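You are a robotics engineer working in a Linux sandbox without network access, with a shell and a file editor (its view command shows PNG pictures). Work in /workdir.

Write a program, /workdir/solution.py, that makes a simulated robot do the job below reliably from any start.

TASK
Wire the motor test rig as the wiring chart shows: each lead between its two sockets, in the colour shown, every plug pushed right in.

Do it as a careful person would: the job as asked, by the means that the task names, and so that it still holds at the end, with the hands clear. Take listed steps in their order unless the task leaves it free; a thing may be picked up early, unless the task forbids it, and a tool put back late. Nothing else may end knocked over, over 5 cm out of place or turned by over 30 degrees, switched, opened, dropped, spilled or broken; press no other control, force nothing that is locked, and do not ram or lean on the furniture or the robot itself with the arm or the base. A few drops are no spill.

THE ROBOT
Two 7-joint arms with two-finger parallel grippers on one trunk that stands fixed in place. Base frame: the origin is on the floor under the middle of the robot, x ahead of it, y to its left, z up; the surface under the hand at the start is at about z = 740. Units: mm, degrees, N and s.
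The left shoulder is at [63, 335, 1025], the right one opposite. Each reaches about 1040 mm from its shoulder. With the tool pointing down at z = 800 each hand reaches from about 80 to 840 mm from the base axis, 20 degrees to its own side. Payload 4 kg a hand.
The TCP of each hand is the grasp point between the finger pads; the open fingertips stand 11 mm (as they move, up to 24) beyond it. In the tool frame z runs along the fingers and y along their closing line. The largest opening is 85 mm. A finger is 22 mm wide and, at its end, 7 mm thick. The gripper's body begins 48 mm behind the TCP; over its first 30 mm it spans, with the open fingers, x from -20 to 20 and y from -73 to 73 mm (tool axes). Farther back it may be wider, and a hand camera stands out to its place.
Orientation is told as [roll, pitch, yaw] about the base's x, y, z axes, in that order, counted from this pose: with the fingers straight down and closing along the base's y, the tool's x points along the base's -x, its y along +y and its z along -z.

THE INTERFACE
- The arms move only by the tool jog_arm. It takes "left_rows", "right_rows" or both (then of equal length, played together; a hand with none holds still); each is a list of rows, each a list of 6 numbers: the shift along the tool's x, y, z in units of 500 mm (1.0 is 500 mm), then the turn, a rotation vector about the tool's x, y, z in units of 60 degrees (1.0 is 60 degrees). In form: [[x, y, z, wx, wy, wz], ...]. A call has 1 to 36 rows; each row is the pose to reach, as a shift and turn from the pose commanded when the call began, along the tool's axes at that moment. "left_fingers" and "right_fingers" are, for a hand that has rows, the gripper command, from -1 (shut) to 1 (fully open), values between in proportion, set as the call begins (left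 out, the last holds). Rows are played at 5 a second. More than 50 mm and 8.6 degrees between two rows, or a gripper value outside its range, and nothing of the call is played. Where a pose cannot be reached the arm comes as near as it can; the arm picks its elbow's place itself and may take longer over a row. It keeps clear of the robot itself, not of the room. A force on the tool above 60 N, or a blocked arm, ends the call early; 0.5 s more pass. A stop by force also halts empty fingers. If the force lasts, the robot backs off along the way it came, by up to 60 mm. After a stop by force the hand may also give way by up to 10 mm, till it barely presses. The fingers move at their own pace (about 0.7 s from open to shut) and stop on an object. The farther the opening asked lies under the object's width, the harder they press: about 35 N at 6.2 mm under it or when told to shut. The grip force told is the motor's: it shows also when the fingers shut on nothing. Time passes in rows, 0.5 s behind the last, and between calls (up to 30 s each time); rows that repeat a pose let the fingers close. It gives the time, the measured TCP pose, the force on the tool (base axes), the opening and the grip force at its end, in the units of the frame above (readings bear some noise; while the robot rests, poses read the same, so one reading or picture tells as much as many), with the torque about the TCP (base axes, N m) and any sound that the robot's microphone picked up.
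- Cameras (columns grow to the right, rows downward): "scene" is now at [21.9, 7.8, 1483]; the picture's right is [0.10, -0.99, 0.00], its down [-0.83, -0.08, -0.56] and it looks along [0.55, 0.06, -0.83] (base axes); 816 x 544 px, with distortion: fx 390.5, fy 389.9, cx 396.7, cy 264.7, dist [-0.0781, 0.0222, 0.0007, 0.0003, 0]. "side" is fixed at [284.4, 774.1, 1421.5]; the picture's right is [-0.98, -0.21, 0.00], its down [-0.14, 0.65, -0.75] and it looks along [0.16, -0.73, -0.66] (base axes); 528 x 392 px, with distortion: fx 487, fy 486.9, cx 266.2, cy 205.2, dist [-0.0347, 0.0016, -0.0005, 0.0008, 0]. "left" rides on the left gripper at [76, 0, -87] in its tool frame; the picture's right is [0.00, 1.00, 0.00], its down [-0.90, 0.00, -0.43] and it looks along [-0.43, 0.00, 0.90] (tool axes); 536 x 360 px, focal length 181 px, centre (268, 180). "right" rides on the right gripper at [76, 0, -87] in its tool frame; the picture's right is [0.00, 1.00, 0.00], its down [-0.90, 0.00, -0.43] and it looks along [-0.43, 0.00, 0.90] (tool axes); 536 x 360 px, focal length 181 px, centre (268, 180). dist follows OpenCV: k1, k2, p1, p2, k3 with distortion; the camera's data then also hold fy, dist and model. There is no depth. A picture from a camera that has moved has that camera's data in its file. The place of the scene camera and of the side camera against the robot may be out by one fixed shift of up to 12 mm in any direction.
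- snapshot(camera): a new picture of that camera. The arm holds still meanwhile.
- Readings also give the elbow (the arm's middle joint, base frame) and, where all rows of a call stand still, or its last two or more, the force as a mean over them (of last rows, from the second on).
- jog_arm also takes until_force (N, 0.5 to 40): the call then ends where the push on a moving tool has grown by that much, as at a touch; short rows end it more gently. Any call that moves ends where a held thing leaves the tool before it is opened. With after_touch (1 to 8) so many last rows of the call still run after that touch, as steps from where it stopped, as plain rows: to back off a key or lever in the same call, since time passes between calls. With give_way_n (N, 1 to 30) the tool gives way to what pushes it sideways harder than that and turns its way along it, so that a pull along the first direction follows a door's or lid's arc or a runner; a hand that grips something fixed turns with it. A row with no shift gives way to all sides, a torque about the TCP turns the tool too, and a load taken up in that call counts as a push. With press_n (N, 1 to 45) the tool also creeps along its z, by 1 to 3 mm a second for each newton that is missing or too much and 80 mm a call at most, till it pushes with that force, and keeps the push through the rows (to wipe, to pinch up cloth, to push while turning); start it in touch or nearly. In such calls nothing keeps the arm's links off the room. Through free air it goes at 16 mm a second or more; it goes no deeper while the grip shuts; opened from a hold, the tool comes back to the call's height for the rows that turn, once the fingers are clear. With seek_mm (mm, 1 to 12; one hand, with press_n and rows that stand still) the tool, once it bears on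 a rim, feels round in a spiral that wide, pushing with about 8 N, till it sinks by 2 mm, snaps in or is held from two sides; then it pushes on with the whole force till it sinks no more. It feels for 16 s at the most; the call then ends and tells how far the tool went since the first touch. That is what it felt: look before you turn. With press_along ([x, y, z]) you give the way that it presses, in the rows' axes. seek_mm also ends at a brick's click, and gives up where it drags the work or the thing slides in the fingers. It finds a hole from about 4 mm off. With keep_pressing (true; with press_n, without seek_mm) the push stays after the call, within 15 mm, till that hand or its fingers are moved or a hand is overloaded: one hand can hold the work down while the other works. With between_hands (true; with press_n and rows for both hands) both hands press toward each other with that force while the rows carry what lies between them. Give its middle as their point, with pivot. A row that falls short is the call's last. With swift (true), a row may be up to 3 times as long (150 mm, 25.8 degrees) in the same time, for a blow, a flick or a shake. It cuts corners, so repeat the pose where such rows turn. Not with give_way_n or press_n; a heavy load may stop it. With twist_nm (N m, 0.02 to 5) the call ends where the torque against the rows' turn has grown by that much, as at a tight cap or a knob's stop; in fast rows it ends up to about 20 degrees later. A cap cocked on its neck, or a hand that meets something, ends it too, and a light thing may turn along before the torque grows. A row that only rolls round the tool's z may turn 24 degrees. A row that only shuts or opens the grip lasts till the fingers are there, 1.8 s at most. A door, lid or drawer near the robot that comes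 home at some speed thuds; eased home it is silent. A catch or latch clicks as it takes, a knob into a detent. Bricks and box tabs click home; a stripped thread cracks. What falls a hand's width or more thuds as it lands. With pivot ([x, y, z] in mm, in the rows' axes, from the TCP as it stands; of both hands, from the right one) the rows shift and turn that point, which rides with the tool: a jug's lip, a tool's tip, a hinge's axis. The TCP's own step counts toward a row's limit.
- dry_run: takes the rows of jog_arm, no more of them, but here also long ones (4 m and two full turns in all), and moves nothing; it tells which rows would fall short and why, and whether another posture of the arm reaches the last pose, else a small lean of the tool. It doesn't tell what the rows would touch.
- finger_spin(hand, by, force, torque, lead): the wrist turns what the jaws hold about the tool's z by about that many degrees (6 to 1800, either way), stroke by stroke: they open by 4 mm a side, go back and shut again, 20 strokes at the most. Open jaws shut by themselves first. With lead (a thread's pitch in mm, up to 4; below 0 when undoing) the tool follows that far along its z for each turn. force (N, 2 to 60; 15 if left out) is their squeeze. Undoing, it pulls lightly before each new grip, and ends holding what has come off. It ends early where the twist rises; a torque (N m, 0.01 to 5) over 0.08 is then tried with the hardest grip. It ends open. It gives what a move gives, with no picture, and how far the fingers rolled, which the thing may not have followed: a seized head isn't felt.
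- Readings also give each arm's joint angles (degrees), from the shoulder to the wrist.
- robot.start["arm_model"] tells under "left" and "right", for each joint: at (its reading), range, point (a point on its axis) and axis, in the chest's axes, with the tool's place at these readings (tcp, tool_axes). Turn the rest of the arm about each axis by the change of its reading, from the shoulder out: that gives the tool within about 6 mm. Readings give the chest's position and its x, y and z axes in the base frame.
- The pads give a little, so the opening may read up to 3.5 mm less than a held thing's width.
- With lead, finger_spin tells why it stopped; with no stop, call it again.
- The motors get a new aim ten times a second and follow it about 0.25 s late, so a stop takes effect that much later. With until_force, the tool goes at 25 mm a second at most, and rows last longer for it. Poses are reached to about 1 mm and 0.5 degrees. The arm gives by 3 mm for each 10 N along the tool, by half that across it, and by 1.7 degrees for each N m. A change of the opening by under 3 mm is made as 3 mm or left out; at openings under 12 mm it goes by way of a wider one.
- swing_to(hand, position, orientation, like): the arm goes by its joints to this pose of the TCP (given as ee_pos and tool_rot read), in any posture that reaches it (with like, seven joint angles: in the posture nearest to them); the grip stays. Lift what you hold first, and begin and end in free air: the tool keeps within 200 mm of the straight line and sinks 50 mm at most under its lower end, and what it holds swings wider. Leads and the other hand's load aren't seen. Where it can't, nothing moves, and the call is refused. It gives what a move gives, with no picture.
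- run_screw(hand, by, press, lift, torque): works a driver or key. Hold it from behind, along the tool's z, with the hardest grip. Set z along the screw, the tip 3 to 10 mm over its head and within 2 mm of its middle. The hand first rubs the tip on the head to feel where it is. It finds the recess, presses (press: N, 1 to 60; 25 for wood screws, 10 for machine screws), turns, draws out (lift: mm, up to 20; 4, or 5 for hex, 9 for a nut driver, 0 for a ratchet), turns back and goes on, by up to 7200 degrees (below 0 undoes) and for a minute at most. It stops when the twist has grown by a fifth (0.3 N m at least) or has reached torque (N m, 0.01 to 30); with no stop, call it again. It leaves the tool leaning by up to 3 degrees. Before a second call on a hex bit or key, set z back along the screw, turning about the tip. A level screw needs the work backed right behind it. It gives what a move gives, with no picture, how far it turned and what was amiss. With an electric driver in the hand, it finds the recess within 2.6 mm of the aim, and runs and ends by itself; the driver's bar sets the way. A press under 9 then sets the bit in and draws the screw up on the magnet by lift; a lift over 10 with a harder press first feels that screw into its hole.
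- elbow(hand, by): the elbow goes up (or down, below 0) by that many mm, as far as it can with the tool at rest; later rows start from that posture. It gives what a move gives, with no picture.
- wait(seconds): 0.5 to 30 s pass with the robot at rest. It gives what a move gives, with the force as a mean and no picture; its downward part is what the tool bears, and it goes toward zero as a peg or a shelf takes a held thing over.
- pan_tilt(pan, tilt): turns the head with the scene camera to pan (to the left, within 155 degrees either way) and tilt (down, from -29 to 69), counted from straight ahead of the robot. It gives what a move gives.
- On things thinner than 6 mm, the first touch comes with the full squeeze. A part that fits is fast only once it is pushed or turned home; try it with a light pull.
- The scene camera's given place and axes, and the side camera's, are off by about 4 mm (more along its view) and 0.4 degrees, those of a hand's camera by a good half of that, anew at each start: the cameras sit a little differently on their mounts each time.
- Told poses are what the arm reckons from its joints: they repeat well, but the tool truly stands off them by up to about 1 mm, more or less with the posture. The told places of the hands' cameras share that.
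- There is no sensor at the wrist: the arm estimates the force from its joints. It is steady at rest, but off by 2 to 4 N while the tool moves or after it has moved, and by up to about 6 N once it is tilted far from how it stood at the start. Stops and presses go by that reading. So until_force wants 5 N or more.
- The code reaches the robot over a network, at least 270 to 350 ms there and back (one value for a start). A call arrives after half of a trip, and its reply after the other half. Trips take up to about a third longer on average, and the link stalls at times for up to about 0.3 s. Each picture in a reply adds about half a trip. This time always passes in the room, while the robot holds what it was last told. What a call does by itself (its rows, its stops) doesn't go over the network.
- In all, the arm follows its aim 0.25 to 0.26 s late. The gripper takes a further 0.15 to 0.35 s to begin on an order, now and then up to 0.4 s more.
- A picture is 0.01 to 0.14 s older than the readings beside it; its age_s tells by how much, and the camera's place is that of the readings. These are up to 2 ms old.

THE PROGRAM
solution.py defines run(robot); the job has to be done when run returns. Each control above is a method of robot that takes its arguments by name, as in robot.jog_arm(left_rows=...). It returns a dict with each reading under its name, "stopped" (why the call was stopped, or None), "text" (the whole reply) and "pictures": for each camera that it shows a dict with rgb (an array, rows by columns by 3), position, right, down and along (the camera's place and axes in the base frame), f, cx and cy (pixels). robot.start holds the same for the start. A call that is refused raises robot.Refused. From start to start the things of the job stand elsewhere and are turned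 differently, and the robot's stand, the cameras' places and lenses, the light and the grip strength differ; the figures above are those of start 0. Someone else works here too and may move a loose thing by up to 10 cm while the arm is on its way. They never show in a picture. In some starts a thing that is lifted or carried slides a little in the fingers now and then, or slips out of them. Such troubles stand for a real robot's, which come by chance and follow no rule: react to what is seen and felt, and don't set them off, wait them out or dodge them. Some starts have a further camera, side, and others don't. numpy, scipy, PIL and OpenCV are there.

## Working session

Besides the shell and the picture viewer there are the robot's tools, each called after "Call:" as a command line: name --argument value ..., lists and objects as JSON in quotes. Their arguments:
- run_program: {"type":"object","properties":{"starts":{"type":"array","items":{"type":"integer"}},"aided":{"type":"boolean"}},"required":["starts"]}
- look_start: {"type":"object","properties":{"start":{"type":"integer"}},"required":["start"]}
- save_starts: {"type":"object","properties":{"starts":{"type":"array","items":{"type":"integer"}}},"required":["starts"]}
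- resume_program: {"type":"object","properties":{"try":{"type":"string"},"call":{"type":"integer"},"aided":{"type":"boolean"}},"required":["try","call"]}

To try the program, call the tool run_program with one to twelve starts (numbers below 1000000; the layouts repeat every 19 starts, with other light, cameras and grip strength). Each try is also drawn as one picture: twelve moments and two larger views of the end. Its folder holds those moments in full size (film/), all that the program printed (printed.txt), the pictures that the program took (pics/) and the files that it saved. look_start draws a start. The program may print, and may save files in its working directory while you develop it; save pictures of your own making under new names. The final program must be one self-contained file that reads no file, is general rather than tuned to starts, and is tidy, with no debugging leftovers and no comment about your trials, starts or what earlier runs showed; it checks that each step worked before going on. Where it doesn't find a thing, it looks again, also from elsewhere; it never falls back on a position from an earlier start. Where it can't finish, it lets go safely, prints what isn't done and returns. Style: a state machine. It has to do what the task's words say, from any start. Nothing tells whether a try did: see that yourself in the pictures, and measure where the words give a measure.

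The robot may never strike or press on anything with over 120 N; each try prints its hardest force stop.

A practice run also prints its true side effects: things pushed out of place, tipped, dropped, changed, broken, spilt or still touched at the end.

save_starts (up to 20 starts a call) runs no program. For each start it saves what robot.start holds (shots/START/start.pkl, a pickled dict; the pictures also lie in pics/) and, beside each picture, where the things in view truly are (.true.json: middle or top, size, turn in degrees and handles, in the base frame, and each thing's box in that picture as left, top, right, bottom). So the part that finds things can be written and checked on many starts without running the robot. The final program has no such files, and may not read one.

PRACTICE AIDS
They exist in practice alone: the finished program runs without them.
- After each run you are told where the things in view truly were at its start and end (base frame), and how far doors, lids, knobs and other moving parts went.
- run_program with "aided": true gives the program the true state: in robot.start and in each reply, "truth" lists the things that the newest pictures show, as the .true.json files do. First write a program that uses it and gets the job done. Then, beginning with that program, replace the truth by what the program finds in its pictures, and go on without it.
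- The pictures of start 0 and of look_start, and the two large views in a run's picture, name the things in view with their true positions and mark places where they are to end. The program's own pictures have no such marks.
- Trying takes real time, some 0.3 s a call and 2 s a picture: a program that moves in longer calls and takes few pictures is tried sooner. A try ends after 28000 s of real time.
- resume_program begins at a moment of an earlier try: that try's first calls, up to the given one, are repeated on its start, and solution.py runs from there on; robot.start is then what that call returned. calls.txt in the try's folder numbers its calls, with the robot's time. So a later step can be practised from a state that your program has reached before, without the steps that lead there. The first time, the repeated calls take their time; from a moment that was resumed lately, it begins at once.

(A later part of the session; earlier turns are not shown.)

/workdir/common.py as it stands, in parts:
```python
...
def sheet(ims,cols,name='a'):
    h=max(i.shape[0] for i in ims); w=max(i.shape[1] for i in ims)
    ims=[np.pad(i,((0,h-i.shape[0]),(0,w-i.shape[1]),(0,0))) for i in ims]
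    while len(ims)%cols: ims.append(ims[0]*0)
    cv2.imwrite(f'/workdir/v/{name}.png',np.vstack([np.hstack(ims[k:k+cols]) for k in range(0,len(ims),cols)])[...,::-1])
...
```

View /workdir/v/a.png

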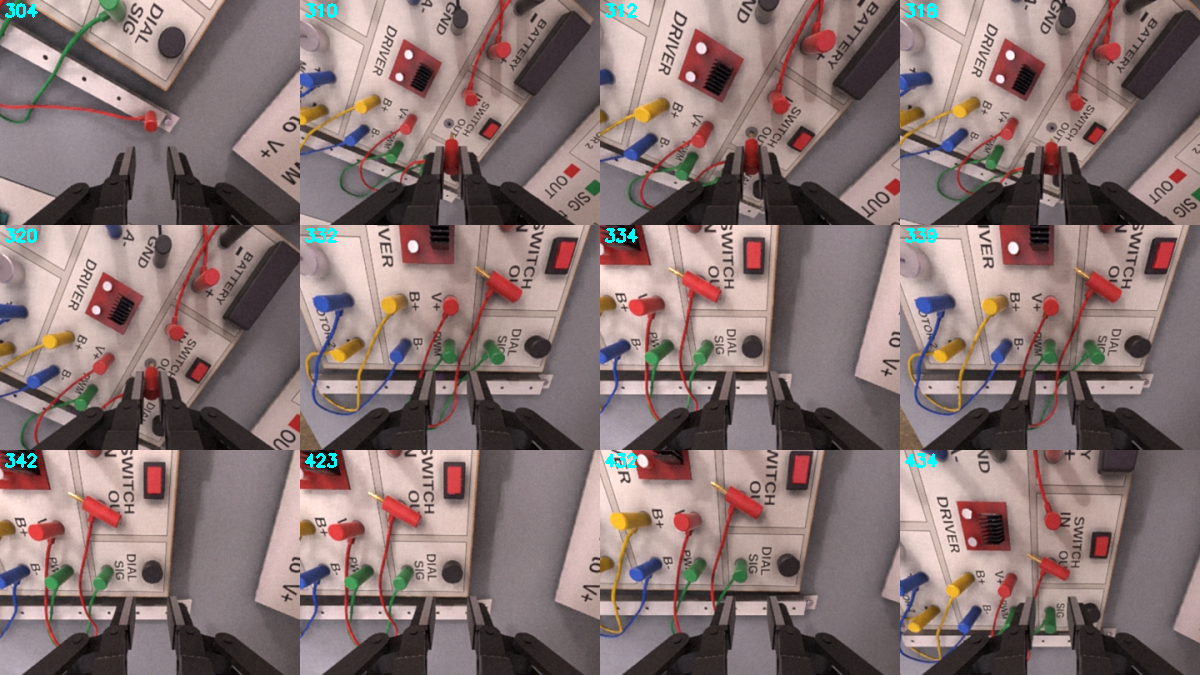

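```bash
cd /workdir && cat > t12.py <<'E'
import sys,glob,cv2,numpy as np
from common import sheet
ims=[]
for a in sys.argv[3:]:
    f=glob.glob(f'runs/{sys.argv[1]}/pics/{int(a):03d}_*.png')[0]; im=cv2.imread(f)[140:260,218:318,::-1]
    im=np.clip(im*min(1.8,235/np.percentile(im,99)),0,255).astype(np.uint8); im=cv2.resize(im,None,fx=3,fy=3,interpolation=cv2.INTER_CUBIC); cv2.putText(im,a,(4,16),0,.55,(0,255,255),2); ims.append(im)
sheet(ims,int(sys.argv[2]))
E
python t12.py 036_start412 4 294 296 277 279 310 312 318 320; cat src/d2_held.py src/d_plugs.py src/d2_lying.py; cat src/dev.py src/drop.py src/x3.py
```

```text
class Hold:
    """How a plug sits between the pads, in the tool's frame: the foot of its body, and its lean about y."""

    def __init__(self, foot, lean):
        self.foot, self.lean = np.array(foot, float), float(lean)
        self.across, _, along = turn((0, 1, 0), lean).T
        self.axis = -along
        self.tip = self.foot - PIN_LENGTH * self.axis
        self.slanted = lean < -40   # so far that the camera sees the other side of the body

    def slid(self, across, sideways, along, lean):
        """The hold after a turn about the middle of the pads and a shift."""
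        turned = Hold(self.foot, self.lean + lean)
        shift = across * turned.across + [0, sideways, 0] - along * turned.axis
        return Hold(self.foot + GRIP_HEIGHT * (self.axis - turned.axis) + shift, turned.lean)

    def rim(self, view, pose, length, angles):
        """Pixels of the body's rim, this far above its foot; angle 0 is the side that shows."""
        angles = np.radians(angles + 180 * self.slanted)[:, None]
        ring = PLUG_RADIUS * (np.cos(angles) * self.across + np.sin(angles) * [0, 1, 0])
        return view.project(pose[0] + (self.foot + length * self.axis + ring) @ pose[1].T)


def see_body_ends(view, colour, pose, hold):
    """How far the held plug's foot and top show from where the hold puts them: (column, two rows), or None."""
    def at(image, pixels):
        return ndimage.map_coordinates(image, [pixels[..., 1], pixels[..., 0]], order=1, mode="nearest")

    tones = np.sqrt(cv2.GaussianBlur(view.rgb, (0, 0), 0.5) / view.white)
    match = view.likeness(colour)
    columns, rows = np.arange(-4, 4.1, 0.25), np.arange(-26, 26.1, 0.25)
    shifts = np.stack(np.meshgrid(columns, rows, indexing="ij"), -1)[:, :, None]

    def edge(length, angles, full):
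        pixels = hold.rim(view, pose, length, angles)
        tangent = unit(hold.rim(view, pose, length, angles + 1) - pixels)
        normal = tangent[:, ::-1] * [1, -1]
        step = [at(tones[..., k], pixels + shifts + normal) - at(tones[..., k], pixels + shifts - normal)
                for k in range(3)]
        strength = np.linalg.norm(step, axis=0)
        return (strength / (strength + full)).mean(-1)

    def beside(image, length, angles, upward):
        """The image's mean along an arc of the rim, so many pixels toward the plug's top."""
        pixels = hold.rim(view, pose, length, angles) + (0, -upward if hold.slanted else upward)
        return at(image, pixels + shifts).mean(-1)

    near = np.linspace(-70, 70, 11)
    arc = near[3:-3]
    foot, top = edge(0, near, 0.3), edge(BODY_LENGTH, near + 180, 0.1) + edge(BODY_LENGTH, near, 0.1)
    if hold.slanted:    # the body lies in the fingers' shade, against the bright rack
        foot *= ramp(beside(tones.mean(2), 0, arc, -3) - beside(tones.mean(2), 0, arc, 3), -0.05, 0.25)
        top *= 0.2 + 0.5 * beside(match, BODY_LENGTH, arc + 180, -4)
    else:
        foot *= 0.3 + beside(match, 0, arc, 3) - 0.7 * beside(match, 0, arc, -3)
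        top *= 0.2 + 0.5 * beside(match, BODY_LENGTH - 5, arc, 0)
    top -= 0.3 * beside(match, BODY_LENGTH, arc + 180, 3)
    total = foot[:, :, None] + top[:, None, :] - 0.008 * np.abs(rows[:, None] - rows) - 0.004 * np.abs(rows[:, None])
    i, j, k = np.unravel_index(np.argmax(total), total.shape)
    return np.array([columns[i], rows[j], rows[k]]) if foot[i, j] > 0.2 else None


def measure_hold(view, colour, pose, hold, depth=None):
    """The hold as the picture shows it, or None. `depth`, if felt, is how far the tip lies below the TCP."""
    def marks(hold):
        foot = hold.rim(view, pose, 0, np.array([-35.0, 35.0])).mean(0)
        return np.r_[foot, hold.rim(view, pose, BODY_LENGTH, np.array([0.0, 180.0]))[:, 1].mean()]

    def misfit(change, slack):
        new = hold.slid(*change)
        felt = 0.0 if depth is None else (pose[1][2] @ new.tip + depth) / 0.7
        return np.r_[(marks(new) - seen) / blur, felt, change / slack]

    shifts = see_body_ends(view, colour, pose, hold)
    if shifts is None:
        return None
    seen = marks(hold) + shifts
    blur = np.array([0.6, 0.6, 100.0 if abs(shifts[2]) > 10 else 0.6 if hold.slanted else 4.0])
    still, slid = (least_squares(misfit, np.zeros(4), args=(np.array(slack),))
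                   for slack in ((1.5, 3.0, 0.5, 1.0), (1.0, 3.0, 3.0, 15.0)))
    return hold.slid(*(still.x if still.cost < slid.cost + 4 else slid.x))


# --------------------------------------------------------------------------------------- the plugs

def outline(view, foot, axis, grow):
    """Points round a plug's body as the view sees it, `grow` outside its edge.

    `foot` is the middle of the body's end at the pin and `axis` points from there to its top.
    """
    foot = np.asarray(foot, float)[..., None, :]
    axis = np.asarray(axis, float)[..., None, :]
    sight = unit(foot + axis * BODY_LENGTH / 2 - view.position)
    side = unit(np.cross(sight, axis) + 1e-9)
    ahead = np.cross(axis, side)
    lengthwise = np.cross(side, sight)
    towards_top = np.sign((lengthwise * axis).sum(-1, keepdims=True) + 1e-9)
    facing = np.sign((ahead * lengthwise).sum(-1, keepdims=True) + 1e-9) * towards_top
    arc = np.radians(np.linspace(-75, 75, 7))[:, None]
    rim = PLUG_RADIUS * (np.sin(arc) * side + np.cos(arc) * ahead * facing)
    rim = rim + grow * (np.sin(arc) * side + np.cos(arc) * lengthwise * towards_top)
    flank = foot + axis * np.linspace(2, BODY_LENGTH - 2, 6)[:, None]
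    edge = (PLUG_RADIUS + grow) * side
    return np.concatenate([foot - rim, foot + axis * BODY_LENGTH + rim, flank + edge, flank - edge], -2)


def body_score(view, image, foot, axis=UP, band=1.5):
    """How well a plug's body in this pose matches a map of its colour, up to 1."""
    inside = view.sample(image, outline(view, foot, axis, -band))
    core = view.sample(image, outline(view, foot, axis, -4.5))
    outside = view.sample(image, outline(view, foot, axis, band))
    return 0.6 * inside.mean(-1) + 0.4 * core.mean(-1) - outside.mean(-1)


def fit_standing(views, colour, guess, reach=4.0):
    """The foot of the upright plug near the guess, and its score."""
    best = np.array(guess, float)
    for span, step in ((reach, 1.0), (1.0, 0.2)):
        feet = best + level_grid((-span, span + 0.01), (-span, span + 0.01), 0, step).reshape(-1, 3)
        score = np.mean([body_score(view, view.likeness(colour), feet) for view in views], 0)
        weight = np.clip(score - score.max() + 0.02, 0, None)
        best = feet[np.argmax(score)] if step == 1.0 else weight @ feet / weight.sum()
    return best, float(score.max())


def find_rack(view, board, side):
    """Find the row of plugs on one side of the board: its slots, and each pair's colour and score."""
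    step = 2.5
    x, y = board.origin[:2]
    grid = level_grid((x - 270, x + 290), sorted((y + side * 125, y + side * 290)), board.table + RACK_HEIGHT, step)
    maps = np.array([body_score(view, view.likeness(colour), grid, band=2.5) for colour in COLOURS])
    best = (-np.inf,)
    for yaw in np.arange(-15, 15.1, 0.5):
        offsets = np.arange(RACK_SLOTS)[:, None] * RACK_PITCH * heading(yaw)
        slots = np.array([ndimage.shift(maps, np.r_[0, -np.round(o[:2] / step)], order=0) for o in offsets])
        pairs = (slots[::2] + slots[1::2]) / 2
        total = pairs.max(1).sum(0)
        i, j = np.unravel_index(np.argmax(total), total.shape)
        if total[i, j] > best[0]:
            best = (total[i, j], grid[i, j] + offsets, pairs[:, :, i, j])
    colours = [COLOURS[k] for k in best[2].argmax(1)]
    fits = [fit_standing([view], colours[k // 2], slot) for k, slot in enumerate(best[1])]
    feet, scores = np.array([f[0] for f in fits]), np.array([f[1] for f in fits])
    index = np.arange(RACK_SLOTS)
    line = np.polyfit(index, feet, 1, w=np.clip(scores - 0.25, 0.01, None))
    return line[1] + index[:, None] * line[0], colours, scores


def find_slot(view, guess):
    """The middle of the rack's hole near the guess; the guess itself if no hole shows."""
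    places = guess + level_grid((-4, 4.1), (-4, 4.1), 0, 0.25).reshape(-1, 3)
    spokes = heading(np.arange(0, 360, 30.0))
    hole, around = (view.sample(view.grey, places[:, None] + radius * spokes) for radius in (1.5, 3.5))
    score = 1 - hole.mean(1) / (np.percentile(around, 25, axis=1) + 1)
    weight = np.clip(score - score.max() + 0.05, 0, None)
    return weight @ places / weight.sum() if score.max() > 0.3 else guess


def cord_bearing(view, colour, foot):
    """The way the cord leaves an upright plug, or None if it doesn't show."""
    angles = np.arange(0.0, 360.0, 5.0)
    rays = foot + CORD_HEIGHT * UP + heading(angles)[:, None] * np.arange(9.0, 24.0, 2.0)[:, None]
    aside = 4.5 * heading(angles + 90)[:, None]
    image = view.likeness(colour)
    ridge = view.sample(image, rays) - np.maximum(view.sample(image, rays + aside), view.sample(image, rays - aside))
    score = np.clip(ridge, 0, None).mean(1)
    return float(angles[np.argmax(score)]) if score.max() > 0.25 else None


class Loose:
    """A plug that lies somewhere: the middle of its body, and the bearing and slope of its pin."""

    def __init__(self, x, y, z, yaw, slope=0.0):
        self.middle, self.yaw, self.slope = np.array([x, y, z], float), float(yaw), float(slope)
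        self.axis = -np.cos(np.radians(slope)) * heading(yaw) - np.sin(np.radians(slope)) * UP
        self.foot = self.middle - self.axis * BODY_LENGTH / 2

    def reversed(self):
        return Loose(*self.middle, self.yaw + 180, -self.slope)


def spot_loose(views, colour, area, levels):
    """The middles of plug-sized patches of the colour on these levels, the strongest first."""
    step, spots = 2.0, []
    thick = cv2.getStructuringElement(cv2.MORPH_ELLIPSE, (5, 5))
    for level in levels:
        grid = level_grid(*area, level + PLUG_RADIUS, step)
        seen = np.array([view.shows(grid) for view in views])
        maps = np.array([cv2.morphologyEx(view.sample(view.patches(colour), grid), cv2.MORPH_OPEN, thick)
                         for view in views])
        score = ndimage.gaussian_filter((maps * seen).sum(0) / np.maximum(seen.sum(0), 2), 2.5)
        peaks = (score == ndimage.maximum_filter(score, 11)) & (score > 0.2)
        spots += zip(score[peaks], grid[peaks])
    return [place for _, place in sorted(spots, key=lambda spot: -spot[0])]


def fit_loose(views, colour, guess):
    """The lying plug that fits the views best near the guess, and its score."""
    views = [view for view in views if view.shows(guess)]
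    if len(views) < 2:
        return None, 0.0

    def scores(poses):
        slope = np.radians(poses[:, 4:])
        axes = -np.cos(slope) * heading(poses[:, 3]) - np.sin(slope) * UP
        feet = poses[:, :3] - axes * BODY_LENGTH / 2
        fits = [body_score(view, view.patches(colour), feet, axes) for view in views]
        return np.mean(fits, 0) - 0.002 * np.abs(poses[:, 2] - guess[2])

    def refine(poses, tipping):
        """Climb from the best of the poses: the score reached, and its pose."""
        steps = np.unique(np.array(list(product((-1, 0, 1), repeat=5))) * (1, 1, 1.3, 4, tipping), axis=0)
        best = poses[np.argmax(scores(poses))]
        for size in (2, 2, 2, 2, 1, 1, 1, 0.5, 0.5):
            poses = best + size * steps
            fits = scores(poses)
            weight = np.clip(fits - fits.max() + 0.01, 0, None)
            best = weight @ poses / weight.sum()
        return fits.max(), best

    places = guess + level_grid((-9, 10), (-9, 10), 0, 3).reshape(-1, 3)
    level = np.array([(*place, yaw, 0) for place, yaw in product(places, range(0, 360, 15))])
    sloped = refine(np.concatenate([level + (0, 0, rise, 0, slope) for rise, slope in ((0, 25), (6, 25), (0, 60))]), 5)
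    flat = refine(np.r_[level, [sloped[1] * (1, 1, 1, 1, 0)]], 0)
    score, best = sloped if sloped[0] > flat[0] + 0.06 else flat
    ways = [Loose(*best), Loose(*best).reversed()]
    evidence = [pin_evidence(views, colour, way) for way in ways]
    return ways[np.argmax(evidence)], float(score + 0.12 * max(evidence))


def pin_evidence(views, colour, plug):
    """How well the views show a brass pin, and the cord's stub, at what is taken for the plug's foot."""
    pin = plug.foot - plug.axis * np.arange(4.0, 13.1, 1.5)[:, None]
    across = heading(plug.yaw + 90)
    roll = np.radians(np.arange(-30.0, 211.0, 15.0))[:, None, None]
    spokes = np.cos(roll) * across + np.sin(roll) * np.cross(across, plug.axis)
    stub = plug.foot + CORD_HEIGHT * plug.axis + spokes * np.arange(8.0, 17.0, 2.0)[:, None]
    ridges, stubs = [], []
    for view in views:
        tones = np.sqrt(view.rgb / view.white)
        aside = unit(np.cross(plug.foot - view.position, plug.axis))
        lines = [view.sample(tones, pin + offset * aside) for offset in np.arange(-5, 5.1, 1.0)]
        brass = [line[:, :2].mean(1) - line[:, 2] for line in lines]
        ridges.append(max(np.median(brass[k] - np.maximum(brass[k - 4], brass[k + 4])) for k in (4, 5, 6)))
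        stubs.append(view.sample(view.likeness(colour), stub).min(1))
    return min(np.mean(ridges) / 0.06, 1.5) + np.mean(stubs, 0).max()




_out=open('log.txt','w')
_print=print
def print(*a):
    _print(*a,file=_out,flush=True)
    if a and isinstance(a[0],str) and a[0].startswith(('!','Not done','Done','The step')): _print(*a)
class _Rec:
    def __init__(s,robot):
        s._r=robot; s.start=robot.start; s.Refused=robot.Refused; s.log=[('start',{},robot.start)]
    def __getattr__(s,n):
        f=getattr(s._r,n)
        def g(**k):
            r=f(**k); s.log.append((n,k,r))
            if n=='jog_arm':
                h='left' if 'left_rows' in k else 'right'
                x=[l for l in r['text'].split('\n') if not l.startswith(('left_','right_','chest','head','t:','left joints','right joints'))]
                print('  #%d'%(len(s.log)-1),r['t'],h[0],r[h+'_ee_pos'],r[h+'_tool_rot'],'F',r[h+'_wrist_force'],'o',r[h+'_opening'],'j7',round(r[h+'_joint angles'][6]),{a[-7:]:round(b,2) for a,b in k.items() if 'rows' not in a and 'along' not in a} or '',' | '.join(l.replace('the left tool ','').replace('the right tool ','').replace(' hand)',')').replace('since the first touch','').replace('stopped in ','')[:60] for l in x))
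                if 'pop' in r['text']: print('! POP',len(s.log)-1)
            else: print('  #%d'%(len(s.log)-1),n,*k.values())
            return r
        return g
_run=run
def run(robot):
    import pickle
    np.set_printoptions(suppress=True,precision=2,linewidth=200)
    r=_Rec(robot)
    try: _run(r)
    finally: pickle.dump(r.log,open('log.pkl','wb'))
# dev only: let go of some plugs on the way, to practise the recovery
_W2=Wiring
class Wiring(_W2):
    drops=None
    def carry(self):
        hand,end=self.hand,self.end
        if self.drops is None:
            self.rng=np.random.default_rng(int(abs(sum(self.robot.start['left_joint angles']))*10)+SEED)
            lying=any(not e.standing for e in self.ends if e is not end) or end.tries>1
            self.drops=[] if lying else list(self.rng.choice(8,2,replace=False))
        k=self.ends.index(end)
        if k in self.drops:
            self.drops.remove(k)
            place,axes=self.over(self.board.socket(end.socket),CARRY_HEIGHT)
            f=self.rng.uniform(0.05,1); top=np.r_[hand.position[:2],place[2]]
            sw=Rotation.from_matrix(hand.axes.T@axes).as_rotvec(degrees=True)
            hand.move(hand.position+25*UP,top,(top+f*(place-top),hand.axes@turn(sw,f)),step=20)
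            print('DROP',end.socket,round(f,2))
            return self.lost
        return super().carry()
SEED=1
# dev only: stop after the first four plugs
_Wiring=Wiring
class Wiring(_Wiring):
    def choose(self):
        if sum(e.done for e in self.ends)>=4: return self.finish
        return super().choose()
```

View /workdir/v/a.png

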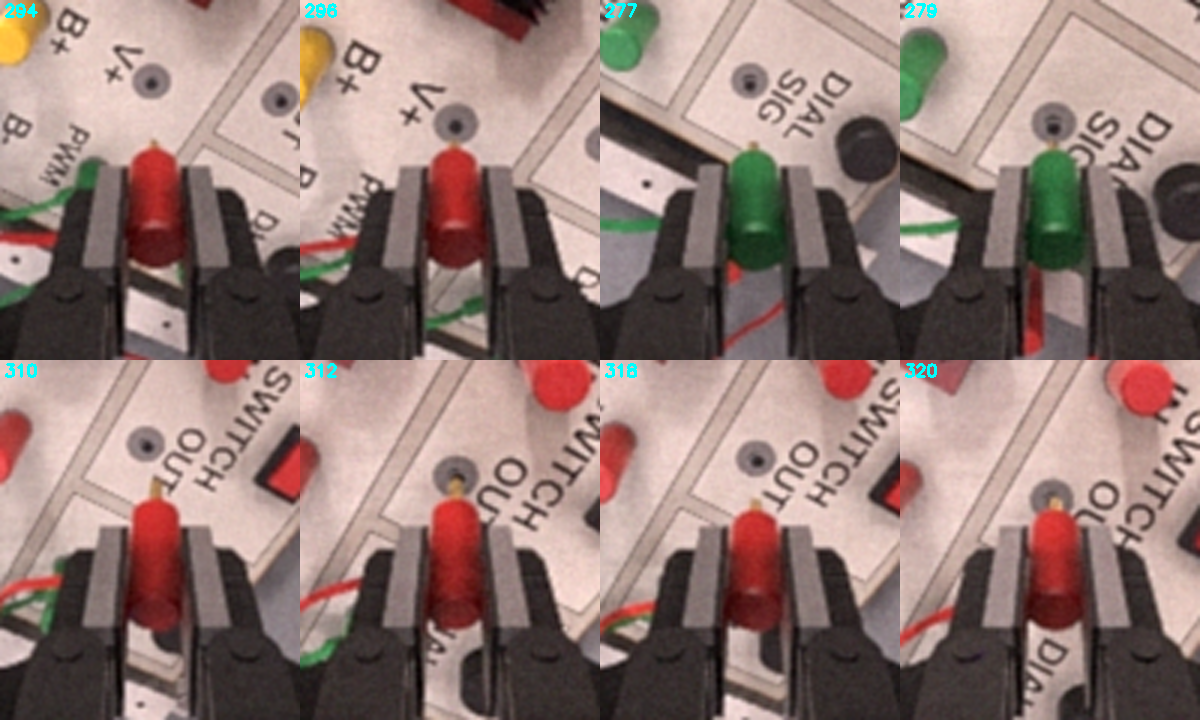

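```bash
cd /workdir && ./mk.sh dev.py && python -c "import solution" && wc -l solution.py
```

```text
1590 solution.py
```

Call:
run_program --starts '[412,452,414]'

```text
start 412: the program ran to its end; ended at 631 s after 286 calls; force stops 0; side effects: none; picture: runs/037_start412/film.png
truly, at the start (base frame, mm): yellow lead middle [446.0, 183.0, 748.0]; yellow plug middle [426.0, 80.0, 766.0], turned 90.0 degrees; yellow plug middle [466.0, 80.0, 766.0], turned 90.0 degrees; blue lead middle [526.0, 183.0, 748.0]; blue plug middle [506.0, 80.0, 766.0], turned 90.0 degrees; blue plug middle [546.0, 80.0, 766.0], turned 90.0 degrees; black lead middle [606.0, 183.0, 748.0]; black plug middle [586.0, 80.0, 766.0], turned 90.0 degrees; black plug middle [626.0, 80.0, 766.0], turned 90.0 degrees; red lead middle [686.0, 183.0, 748.0]; red plug middle [666.0, 80.0, 766.0], turned 90.0 degrees; red plug middle [706.0, 80.0, 766.0], turned 90.0 degrees; yellow lead middle [446.0, -372.0, 748.0]; yellow plug middle [426.0, -270.0, 766.0], turned -90.0 degrees; yellow plug middle [466.0, -270.0, 766.0], turned -90.0 degrees; blue lead middle [526.0, -373.0, 748.0]
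truly, at the end (base frame, mm): yellow lead middle [451.0, 65.0, 765.0]; yellow plug middle [496.0, -1.0, 783.0], turned 161.0 degrees; yellow plug middle [548.0, -2.0, 783.0], turned 163.0 degrees; blue lead middle [464.0, 40.0, 770.0]; blue plug middle [495.0, -45.0, 783.0], turned 116.0 degrees; blue plug middle [547.0, -46.0, 783.0], turned 119.0 degrees; black lead middle [557.0, 60.0, 768.0]; black plug middle [595.0, -46.0, 783.0], turned 124.0 degrees; black plug middle [640.0, -3.0, 782.0], turned 129.0 degrees; red lead middle [620.0, 25.0, 783.0]; red plug middle [639.0, -47.0, 783.0], turned 116.0 degrees; red plug middle [639.0, -97.0, 783.0], turned 117.0 degrees; yellow lead middle [453.0, -247.0, 767.0]; yellow plug middle [493.0, -201.0, 783.0], turned -164.0 degrees; yellow plug middle [546.0, -158.0, 783.0], turned -137.0 degrees; blue lead middle [458.0, -263.0, 767.0]
Done: every lead is wired.

start 452: the program ran to its end; ended at 814 s after 362 calls; force stops 1, the hardest at 60 N; side effects: none; picture: runs/037_start452/film.png
truly, at the start (base frame, mm): yellow lead middle [446.0, 233.0, 748.0]; yellow plug middle [426.0, 130.0, 766.0], turned 90.0 degrees; yellow plug middle [466.0, 130.0, 766.0], turned 90.0 degrees; blue lead middle [526.0, 233.0, 748.0]; blue plug middle [506.0, 130.0, 766.0], turned 90.0 degrees; blue plug middle [546.0, 130.0, 766.0], turned 90.0 degrees; black lead middle [606.0, 233.0, 748.0]; black plug middle [586.0, 130.0, 766.0], turned 90.0 degrees; black plug middle [626.0, 130.0, 766.0], turned 90.0 degrees; red lead middle [642.0, 193.0, 755.0]; red plug middle [660.0, 106.0, 746.0], turned -120.0 degrees; red plug middle [706.0, 130.0, 766.0], turned 90.0 degrees; yellow lead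 middle [446.0, -322.0, 748.0]; yellow plug middle [426.0, -220.0, 766.0], turned -90.0 degrees; yellow plug middle [466.0, -220.0, 766.0], turned -90.0 degrees; blue lead middle [526.0, -323.0, 748.0]
truly, at the end (base frame, mm): yellow lead middle [440.0, 123.0, 762.0]; yellow plug middle [469.0, 41.0, 783.0], turned 144.0 degrees; yellow plug middle [521.0, 41.0, 783.0], turned 151.0 degrees; blue lead middle [449.0, 90.0, 768.0]; blue plug middle [469.0, -3.0, 783.0], turned 115.0 degrees; blue plug middle [521.0, -3.0, 783.0], turned 117.0 degrees; black lead middle [540.0, 110.0, 768.0]; black plug middle [569.0, -2.0, 783.0], turned 116.0 degrees; black plug middle [613.0, 42.0, 783.0], turned 116.0 degrees; red lead middle [657.0, 38.0, 777.0]; red plug middle [613.0, -2.0, 783.0], turned 121.0 degrees; red plug middle [614.0, -52.0, 783.0], turned 111.0 degrees; yellow lead middle [442.0, -215.0, 766.0]; yellow plug middle [470.0, -159.0, 783.0], turned -155.0 degrees; yellow plug middle [522.0, -115.0, 783.0], turned -132.0 degrees; blue lead middle [440.0, -223.0, 765.0]
! haul BATTERY + None
! stood IN 15
! BATTERY + slanted
! stood BATTERY + 14
! top BATTERY + True 0.9
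! top IN True 1.2
Done: every lead is wired.

start 414: the program ran to its end; ended at 823 s after 363 calls; force stops 0; side effects: none; picture: runs/037_start414/film.png
truly, at the start (base frame, mm): yellow lead middle [446.0, 233.0, 748.0]; yellow plug middle [426.0, 130.0, 766.0], turned 90.0 degrees; yellow plug middle [466.0, 130.0, 766.0], turned 90.0 degrees; blue lead middle [526.0, 232.0, 748.0]; blue plug middle [506.0, 130.0, 766.0], turned 90.0 degrees; blue plug middle [546.0, 130.0, 766.0], turned 90.0 degrees; black lead middle [606.0, 233.0, 748.0]; black plug middle [586.0, 130.0, 766.0], turned 90.0 degrees; black plug middle [626.0, 130.0, 766.0], turned 90.0 degrees; red lead middle [642.0, 193.0, 755.0]; red plug middle [660.0, 105.0, 746.0], turned -120.0 degrees; red plug middle [706.0, 130.0, 766.0], turned 90.0 degrees; yellow lead middle [446.0, -323.0, 748.0]; yellow plug middle [426.0, -220.0, 766.0], turned -90.0 degrees; yellow plug middle [466.0, -220.0, 766.0], turned -90.0 degrees; blue lead middle [526.0, -323.0, 748.0]
truly, at the end (base frame, mm): yellow lead middle [440.0, 123.0, 762.0]; yellow plug middle [469.0, 41.0, 783.0], turned 144.0 degrees; yellow plug middle [521.0, 41.0, 783.0], turned 148.0 degrees; blue lead middle [450.0, 90.0, 768.0]; blue plug middle [469.0, -3.0, 783.0], turned 116.0 degrees; blue plug middle [521.0, -3.0, 783.0], turned 116.0 degrees; black lead middle [541.0, 110.0, 768.0]; black plug middle [569.0, -2.0, 783.0], turned 115.0 degrees; black plug middle [613.0, 42.0, 783.0], turned 115.0 degrees; red lead middle [651.0, 45.0, 783.0]; red plug middle [613.0, -2.0, 783.0], turned 121.0 degrees; red plug middle [614.0, -52.0, 783.0], turned 109.0 degrees; yellow lead middle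 [440.0, -214.0, 766.0]; yellow plug middle [470.0, -159.0, 783.0], turned -156.0 degrees; yellow plug middle [522.0, -115.0, 783.0], turned -132.0 degrees; blue lead middle [438.0, -222.0, 765.0]
! haul BATTERY + None
! stood IN 15
! BATTERY + slanted
! stood BATTERY + 13
! top BATTERY + True 0.9
! top IN True 0.7
Done: every lead is wired.
```

```bash
cd /workdir && grep -n "RESULT\|=====" runs/037_start452/log.txt | sed -n 1,200p | grep -n "BATTERY +\| IN" | cut -c1-150; echo; awk '/===== find BATTERY \+/{c++} c>=1' runs/037_start452/log.txt | grep -v "^rings\|snapshot" | sed -n 1,400p | awk '/! stood BATTERY/{f=1} f' | head -80 | cut -c1-260
```

```text
5:26:===== search BATTERY +
6:48:===== pick_loose BATTERY +
7:50:===== haul BATTERY +
8:71:===== stand IN
9:84:===== choose IN
52:259:===== search BATTERY +
53:268:===== pick_loose BATTERY +
54:281:===== stand BATTERY +
55:295:===== choose BATTERY +
56:298:===== find BATTERY +
57:304:===== pick BATTERY +
58:308:===== carry BATTERY +
59:310:===== aim BATTERY +
60:318:===== insert BATTERY +
61:325:RESULT BATTERY + False 8.6 miss [0.83 0.85 0.01] bias [-0.02 -0.34 -0.01]
62:328:===== seat BATTERY +
63:335:===== choose BATTERY +
64:336:===== find IN
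65:340:===== pick IN
66:344:===== carry IN
67:346:===== aim IN
68:354:===== insert IN
69:363:RESULT IN False 10.9 miss [-1.08  0.21 -0.03] bias [-0.02 -0.34 -0.01]
70:366:===== seat IN
71:373:===== choose IN
```

```bash
cd /workdir && grep -n "^mount\|^chart" runs/037_start412/log.txt; awk '/===== find OUT/{f=1} f' runs/037_start412/log.txt | head -40 | cut -c1-250; sed -n 255,286p runs/036_start412/calls.txt; cat src/b_view.py src/c_board.py
```

```text
7:chart None [ 537. -102.  774.    0.] 8
21:mount [-1.76  2.6  -6.26  0.06 -0.02  0.01] [ 547.36 -102.27  773.64   -0.82] white [221.37 184.74 177.1 ]
293:mount [-0.16  1.77  2.45 -0.13 -0.13 -0.05] [ 548.08 -101.9   774.     -0.85] white [211.94 188.32 182.81]
===== find OUT
  #261 581.0 r [714.6, -284.6, 838.5] [0.1, 0.4, -60.1] F [-0.4, -0.3, 0.1] o 27.0 j7 108 {'fingers': -0.36} 
  #262 snapshot right
plug [ 707.88 -269.87  758.  ] [ 0.36  0.95 -0.  ] 0.86 cord 210.0
===== pick OUT
  #263 583.7 r [707.6, -269.6, 822.3] [-0.1, -0.3, -94.9] F [0.4, -2.4, -2.2] o 27.0 j7 74  
  #264 585.5 r [708.0, -269.8, 794.4] [-0.1, 0.2, -95.4] F [0.5, -0.2, 0.4] o 27.0 j7 74  
  #265 587.1 r [707.4, -269.8, 794.7] [-0.3, 0.2, -95.4] F [-1.6, -1.1, 1.2] o 12.9 j7 74 {'fingers': -1.0} 
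===== carry OUT
  #266 597.1 r [639.8, -141.9, 869.6] [0.2, -0.5, -60.7] F [0.5, -1.4, -0.4] o 12.9 j7 91 {'l_force': 8.0} 
===== aim OUT
  #267 snapshot right
rings 1 [-0.68  0.39 -0.    0.  ]
aim (array([-0.79,  2.26, -0.04]), -0.2)
  #268 600.3 r [637.6, -141.8, 835.1] [0.0, 0.2, -60.7] F [-1.4, -0.1, -0.4] o 12.9 j7 91 {'l_force': 12} 
  #269 snapshot right
rings 1 [ 0.06 -0.25  0.   -0.  ]
aim (array([-0.19, -0.94, -0.  ]), -0.1)
===== insert OUT
  #270 602.3 r [637.4, -141.7, 830.9] [0.0, 0.2, -61.2] F [-1.3, -0.8, -0.9] o 12.9 j7 90 {'l_force': 12} 
  #271 604.8 r [638.5, -141.1, 821.3] [0.0, 0.2, -61.2] F [0.0, -0.1, 2.1] o 12.9 j7 90 {'l_force': 6} row 8 (right): the force on the tool changed by as much as w
touch 4.4
  #272 606.4 r [638.5, -141.1, 817.0] [-0.1, 0.2, -61.2] F [0.1, -1.1, 4.0] o 12.9 j7 90 {'press_n': 10, 'e_way_n': 1} 
direct 8.7
  #273 608.8 r [637.9, -141.5, 810.2] [0.9, 0.2, -61.3] F [-0.7, -0.5, 19.9] o 12.9 j7 90 {'press_n': 20, 'e_way_n': 1} heard: snap
RESULT OUT True 15.4 miss [ 0.11 -0.08 -0.  ] bias [-0.31 -0.11 -0.01]
  #274 610.7 r [637.8, -141.5, 810.1] [0.9, 0.3, -61.4] F [-0.5, -1.0, -0.3] o 27.0 j7 90 {'fingers': -0.36} 
  #275 612.3 r [634.8, -143.8, 845.5] [0.5, 0.5, -61.4] F [-1.2, -0.6, -1.0] o 27.0 j7 90  
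===== choose OUT
===== inspect None
  #276 615.1 r [487.5, -222.4, 844.4] [0.2, -0.2, -89.9] F [0.2, 0.7, 0.3] o 27.0 j7 66 {'fingers': -0.36} 
  #277 snapshot right
  #278 617.8 r [567.7, -222.8, 843.6] [-0.2, -0.1, -89.8] F [-0.4, -0.6, -0.3] o 27.0 j7 69 {'fingers': -0.36} 
  #279 snapshot right
  #280 620.4 r [646.9, -224.7, 843.7] [-0.2, -0.1, -89.8] F [-1.1, 0.1, -1.0] o 27.0 j7 72 {'fingers': -0.36} 
  #281 snapshot right
  #282 622.9 r [639.1, -164.2, 844.1] [0.2, 0.0, -90.3] F [0.2, 0.9, 0.4] o 27.0 j7 66 {'fingers': -0.36} 
  #283 snapshot right
rings 0 [0. 0. 0. 0.]
stands MOTOR 2 - [0.72 0.81]
255 554.7 s jog_arm
256 556.3 s jog_arm
257 558.7 s jog_arm
258 560.6 s jog_arm
259 562.3 s jog_arm
260 564.9 s jog_arm
261 565.2 s snapshot
262 567.8 s jog_arm
263 569.6 s jog_arm
264 571.2 s jog_arm
265 581.3 s jog_arm
266 581.6 s snapshot
267 584.5 s jog_arm
268 584.9 s snapshot
269 586.5 s jog_arm
270 588.2 s jog_arm
271 599.5 s jog_arm
272 601.5 s jog_arm
273 603.2 s jog_arm
274 603.6 s snapshot
275 605.9 s jog_arm
276 606.2 s snapshot
277 607.9 s jog_arm
278 609.9 s jog_arm
279 627.3 s jog_arm
280 629.7 s jog_arm
281 631.6 s jog_arm
282 633.2 s jog_arm
283 635.3 s jog_arm
284 639.5 s jog_arm
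285 641.2 s jog_arm
286 644.5 s jog_arm
# ---------------------------------------------------------------------------------------- pictures

class View:
    """A picture with its camera. `mount` corrects the camera's told place (shift, turn; own axes)."""

    def __init__(self, picture, mount=np.zeros(6), white=None):
        self.picture = picture
        self.rgb = np.asarray(picture["rgb"], np.float32)
        self.white = white
        self._maps = {}
        self.set_mount(mount)

    def set_mount(self, mount):
        told = np.stack([self.picture[k] for k in ("right", "down", "along")], 1)
        self.position = np.asarray(self.picture["position"], float) + told @ mount[:3]
        self.axes = told @ Rotation.from_rotvec(mount[3:], degrees=True).as_matrix()

    def project(self, points):
        p = self.picture
        d = (np.asarray(points, float) - self.position) @ self.axes
        depth = np.maximum(d[..., 2], 1e-3)
        x, y = np.clip(d[..., 0] / depth, -3, 3), np.clip(d[..., 1] / depth, -3, 3)
        if p.get("dist") is not None:
            k1, k2, p1, p2, k3 = p["dist"]
            r = x * x + y * y
            gain = 1 + k1 * r + k2 * r ** 2 + k3 * r ** 3
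            x, y = (x * gain + 2 * p1 * x * y + p2 * (r + 2 * x * x),
                    y * gain + p1 * (r + 2 * y * y) + 2 * p2 * x * y)
        return np.stack([p["f"] * x + p["cx"], p.get("fy", p["f"]) * y + p["cy"]], -1)

    def sees(self, points, margin=2):
        uv = self.project(points)
        size = np.array(self.rgb.shape[1::-1])
        return np.all((uv >= margin) & (uv < size - margin - 1), -1)

    def shows(self, points):
        """Whether a hand camera sees the points past its nearly shut fingers."""
        u, v = np.moveaxis(self.project(points) - (self.picture["cx"], self.picture["cy"]), -1, 0)
        return self.sees(points, 12) & ((v < 8) | (np.abs(u) > 45 + 1.45 * v))

    def sample(self, image, points):
        """The image's values at these places; 0 outside the picture."""
        uv = self.project(points)
        coords = [uv[..., 1], uv[..., 0]]
        if image.ndim == 2:
            return ndimage.map_coordinates(image, coords, order=1)
        return np.stack([ndimage.map_coordinates(image[..., k], coords, order=1) for k in range(3)], -1)

    @property
    def grey(self):
        if "grey" not in self._maps:
            self._maps["grey"] = self.rgb.mean(2)
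        return self._maps["grey"]

    def likeness(self, colour):
        if colour not in self._maps:
            smooth = cv2.GaussianBlur(self.rgb, (0, 0), 0.6)
            self._maps[colour] = likeness(smooth / self.white, colour).astype(np.float32)
        return self._maps[colour]

    def patches(self, colour):
        """Like `likeness`, but black counts only where it is darker than what lies around it."""
        if ("patches", colour) not in self._maps:
            patches = self.likeness(colour).copy()
            if colour == "black":
                grey = cv2.GaussianBlur(self.grey, (0, 0), 0.8) + 3
                around = cv2.morphologyEx(grey, cv2.MORPH_CLOSE, cv2.getStructuringElement(cv2.MORPH_ELLIPSE, (27, 27)))
                patches *= ramp(1 - grey / around, 0.12, 0.35)
            self._maps["patches", colour] = patches
        return self._maps["patches", colour]

    def hide(self, colour, corners):
        """Take a known thing out of the patches of its colour."""
        if np.all((corners - self.position) @ self.axes[:, 2] > 10):
            cv2.fillConvexPoly(self.patches(colour), cv2.convexHull(self.project(corners).round().astype(np.int32)), 0)


def likeness(rgb, colour):
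    """How much each pixel (white is 1, 1, 1) looks like the colour, from 0 to 1."""
    r, g, b = rgb[..., 0], rgb[..., 1], rgb[..., 2]
    top = np.maximum(np.maximum(r, g), b)
    scale = top + 0.04
    if colour == "yellow":
        return ramp((np.minimum(r, g) - b) / scale, 0.22, 0.45)
    if colour == "red":
        return ramp((r - np.maximum(g, b)) / scale, 0.25, 0.5) * ramp(np.abs(g - b) / scale, 0.3, 0.15)
    if colour == "blue":
        return ramp((b - np.maximum(r, g)) / scale, 0.12, 0.3)
    if colour == "green":
        return ramp((g - np.maximum(r, b)) / scale, 0.08, 0.28)
    spread = top - np.minimum(np.minimum(r, g), b)
    return ramp(top, 0.5, 0.28) * ramp(spread, 0.14, 0.07)


def level_grid(x_range, y_range, z, step):
    x, y = np.meshgrid(np.arange(*x_range, step), np.arange(*y_range, step), indexing="ij")
    return np.stack([x, y, np.full_like(x, z, dtype=float)], -1)


# --------------------------------------------------------------------------------------- the board

class Board:
    """The pose of the board's top."""

    def __init__(self, x, y, z, yaw):
        self.origin, self.yaw = np.array([x, y, z], float), float(yaw)

    @property
    def pose(self):
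        return np.r_[self.origin, self.yaw]

    @property
    def table(self):
        return self.origin[2] - BOARD_HEIGHT

    def place(self, local):
        local = np.asarray(local, float)
        return self.origin + local[..., :1] * heading(self.yaw) + local[..., 1:2] * heading(self.yaw + 90)

    def local(self, points):
        d = np.asarray(points, float) - self.origin
        return np.stack([d @ heading(self.yaw), d @ heading(self.yaw + 90), d[..., 2]], -1)

    def socket(self, name):
        return self.place(SOCKETS[name])


def search_board(view, guess, reach, swing):
    """Match the pattern of sockets and the red driver within this shift and turn of the guess."""
    step = 2.0
    x, y, z = guess.origin
    grid = level_grid((x - reach - 130, x + reach + 130), (y - reach - 130, y + reach + 130), z, step)
    rgb = view.sample(view.rgb, grid).astype(np.float32) + 8
    grey = np.log(rgb.mean(2))
    around = cv2.morphologyEx(cv2.blur(grey, (2, 2)), cv2.MORPH_CLOSE, np.ones((9, 9)), anchor=(4, 4))
    spots = np.clip(around - cv2.blur(grey, (5, 5)), 0, 0.4) / 0.4
    spots = spots - cv2.blur(spots, (13, 13))
    red = cv2.blur(ramp((rgb[..., 0] - rgb[..., 1:].max(2)) / rgb[..., 0], 0.3, 0.5), (19, 19))
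    marks = [(spots, at, 1.0) for at in RINGS.values()] + [(red, DRIVER, 5.0)]
    best = (-np.inf, None)
    for yaw in guess.yaw + np.arange(-swing, swing + 0.1, 1.5):
        frame, score = Board(0, 0, 0, yaw), -100.0 * (np.abs(grid - guess.origin).max(2) > reach)
        for image, at, weight in marks:
            shift = np.round(frame.place(at)[:2] / step)
            score += weight * ndimage.shift(image, -shift, order=0)
        i = np.unravel_index(np.argmax(score), score.shape)
        if score[i] > best[0]:
            best = (score[i], Board(*grid[i], yaw))
    return best[1], float(best[0])


def find_ring(view, guess):
    """The pixel of the middle of the socket ring near the guess, or None if no clean ring is there."""
    spokes = heading(np.arange(0, 360, 10.0))
    design = np.c_[spokes[:, :2], np.ones(len(spokes))]
    middle = np.array(guess, float)
    for reach in (3.6, 2.6, 2.0, 2.0):
        radii = RING_RADIUS + np.arange(-reach, reach + 0.01, 0.25)
        points = middle + spokes[:, None] * radii[None, :, None]
        if not view.sees(points).all():
            return None
        profile = ndimage.gaussian_filter1d(view.sample(view.grey, points), 1.0, axis=1)
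        rise = np.diff(profile, axis=1)
        near_peak = np.abs(np.arange(rise.shape[1]) - rise.argmax(1)[:, None]) <= 4
        weight = np.clip(rise - 0.5 * rise.max(1, keepdims=True), 0, None) * near_peak
        edge = (weight * (radii[1:] + radii[:-1]) / 2).sum(1) / (weight.sum(1) + 1e-9)
        good = np.ones(len(spokes), bool)
        for _ in range(3):
            fit = np.linalg.lstsq(design[good], edge[good], rcond=None)[0]
            error = np.abs(edge - design @ fit)
            good = error < max(0.25, 2.5 * np.median(error))
        middle[:2] += fit[:2]
    contrast = np.median(profile[:, 2] / (profile[:, -1] + 1e-9))
    if (error < 0.4).sum() < 28 or abs(fit[2] - RING_RADIUS) > 0.6 or not 0.4 < contrast < 0.87:
        return None
    return view.project(middle)


def find_rings(view, board, names):
    found = {name: find_ring(view, board.place(RINGS[name])) for name in names}
    return {name: pixel for name, pixel in found.items() if pixel is not None}


def fit_board(view, rings, board, free_height=False):
    """Move the board so that its sockets fall on the rings that were found."""
    local = np.array([RINGS[name] for name in rings])
    pixels = np.array(list(rings.values()))
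    slack = np.array([20.0, 20.0, 20.0 if free_height else 0.02, 1.0])

    def misfit(pose):
        error = view.project(Board(*pose).place(local)) - pixels
        return np.r_[error.ravel() / 0.15, (pose - board.pose) / slack]

    return Board(*least_squares(misfit, board.pose, loss="soft_l1").x)


def calibrate(views, rings, board):
    """Find how a hand camera sits on its mount, and the board, from views in different attitudes."""
    def misfit(x):
        pose, errors = Board(*x[6:10]), [x[:3] / 3.0, x[3:6] / 0.3, x[10:] / 0.3]
        for view, found, wobble in zip(views, rings, x[10:].reshape(-1, 3)):
            view.set_mount(x[:6])
            if found:
                places = pose.place([RINGS[name] for name in found]) + wobble
                errors.append((view.project(places) - np.array(list(found.values()))).ravel() / 0.12)
        return np.concatenate(errors)

    x = least_squares(misfit, np.r_[np.zeros(6), board.pose, np.zeros(3 * len(views))], loss="soft_l1").x
    misfit(x)
    return x[:6], Board(*x[6:10])


def paper_white(view, board, names):
    """The colour of the board's white print round these sockets."""
    points = np.array([board.socket(name) for name in names])[:, None] + 10 * heading(np.arange(0, 360, 20.0))
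    return np.percentile(view.sample(view.rgb, points).reshape(-1, 3), 70, axis=0)
```

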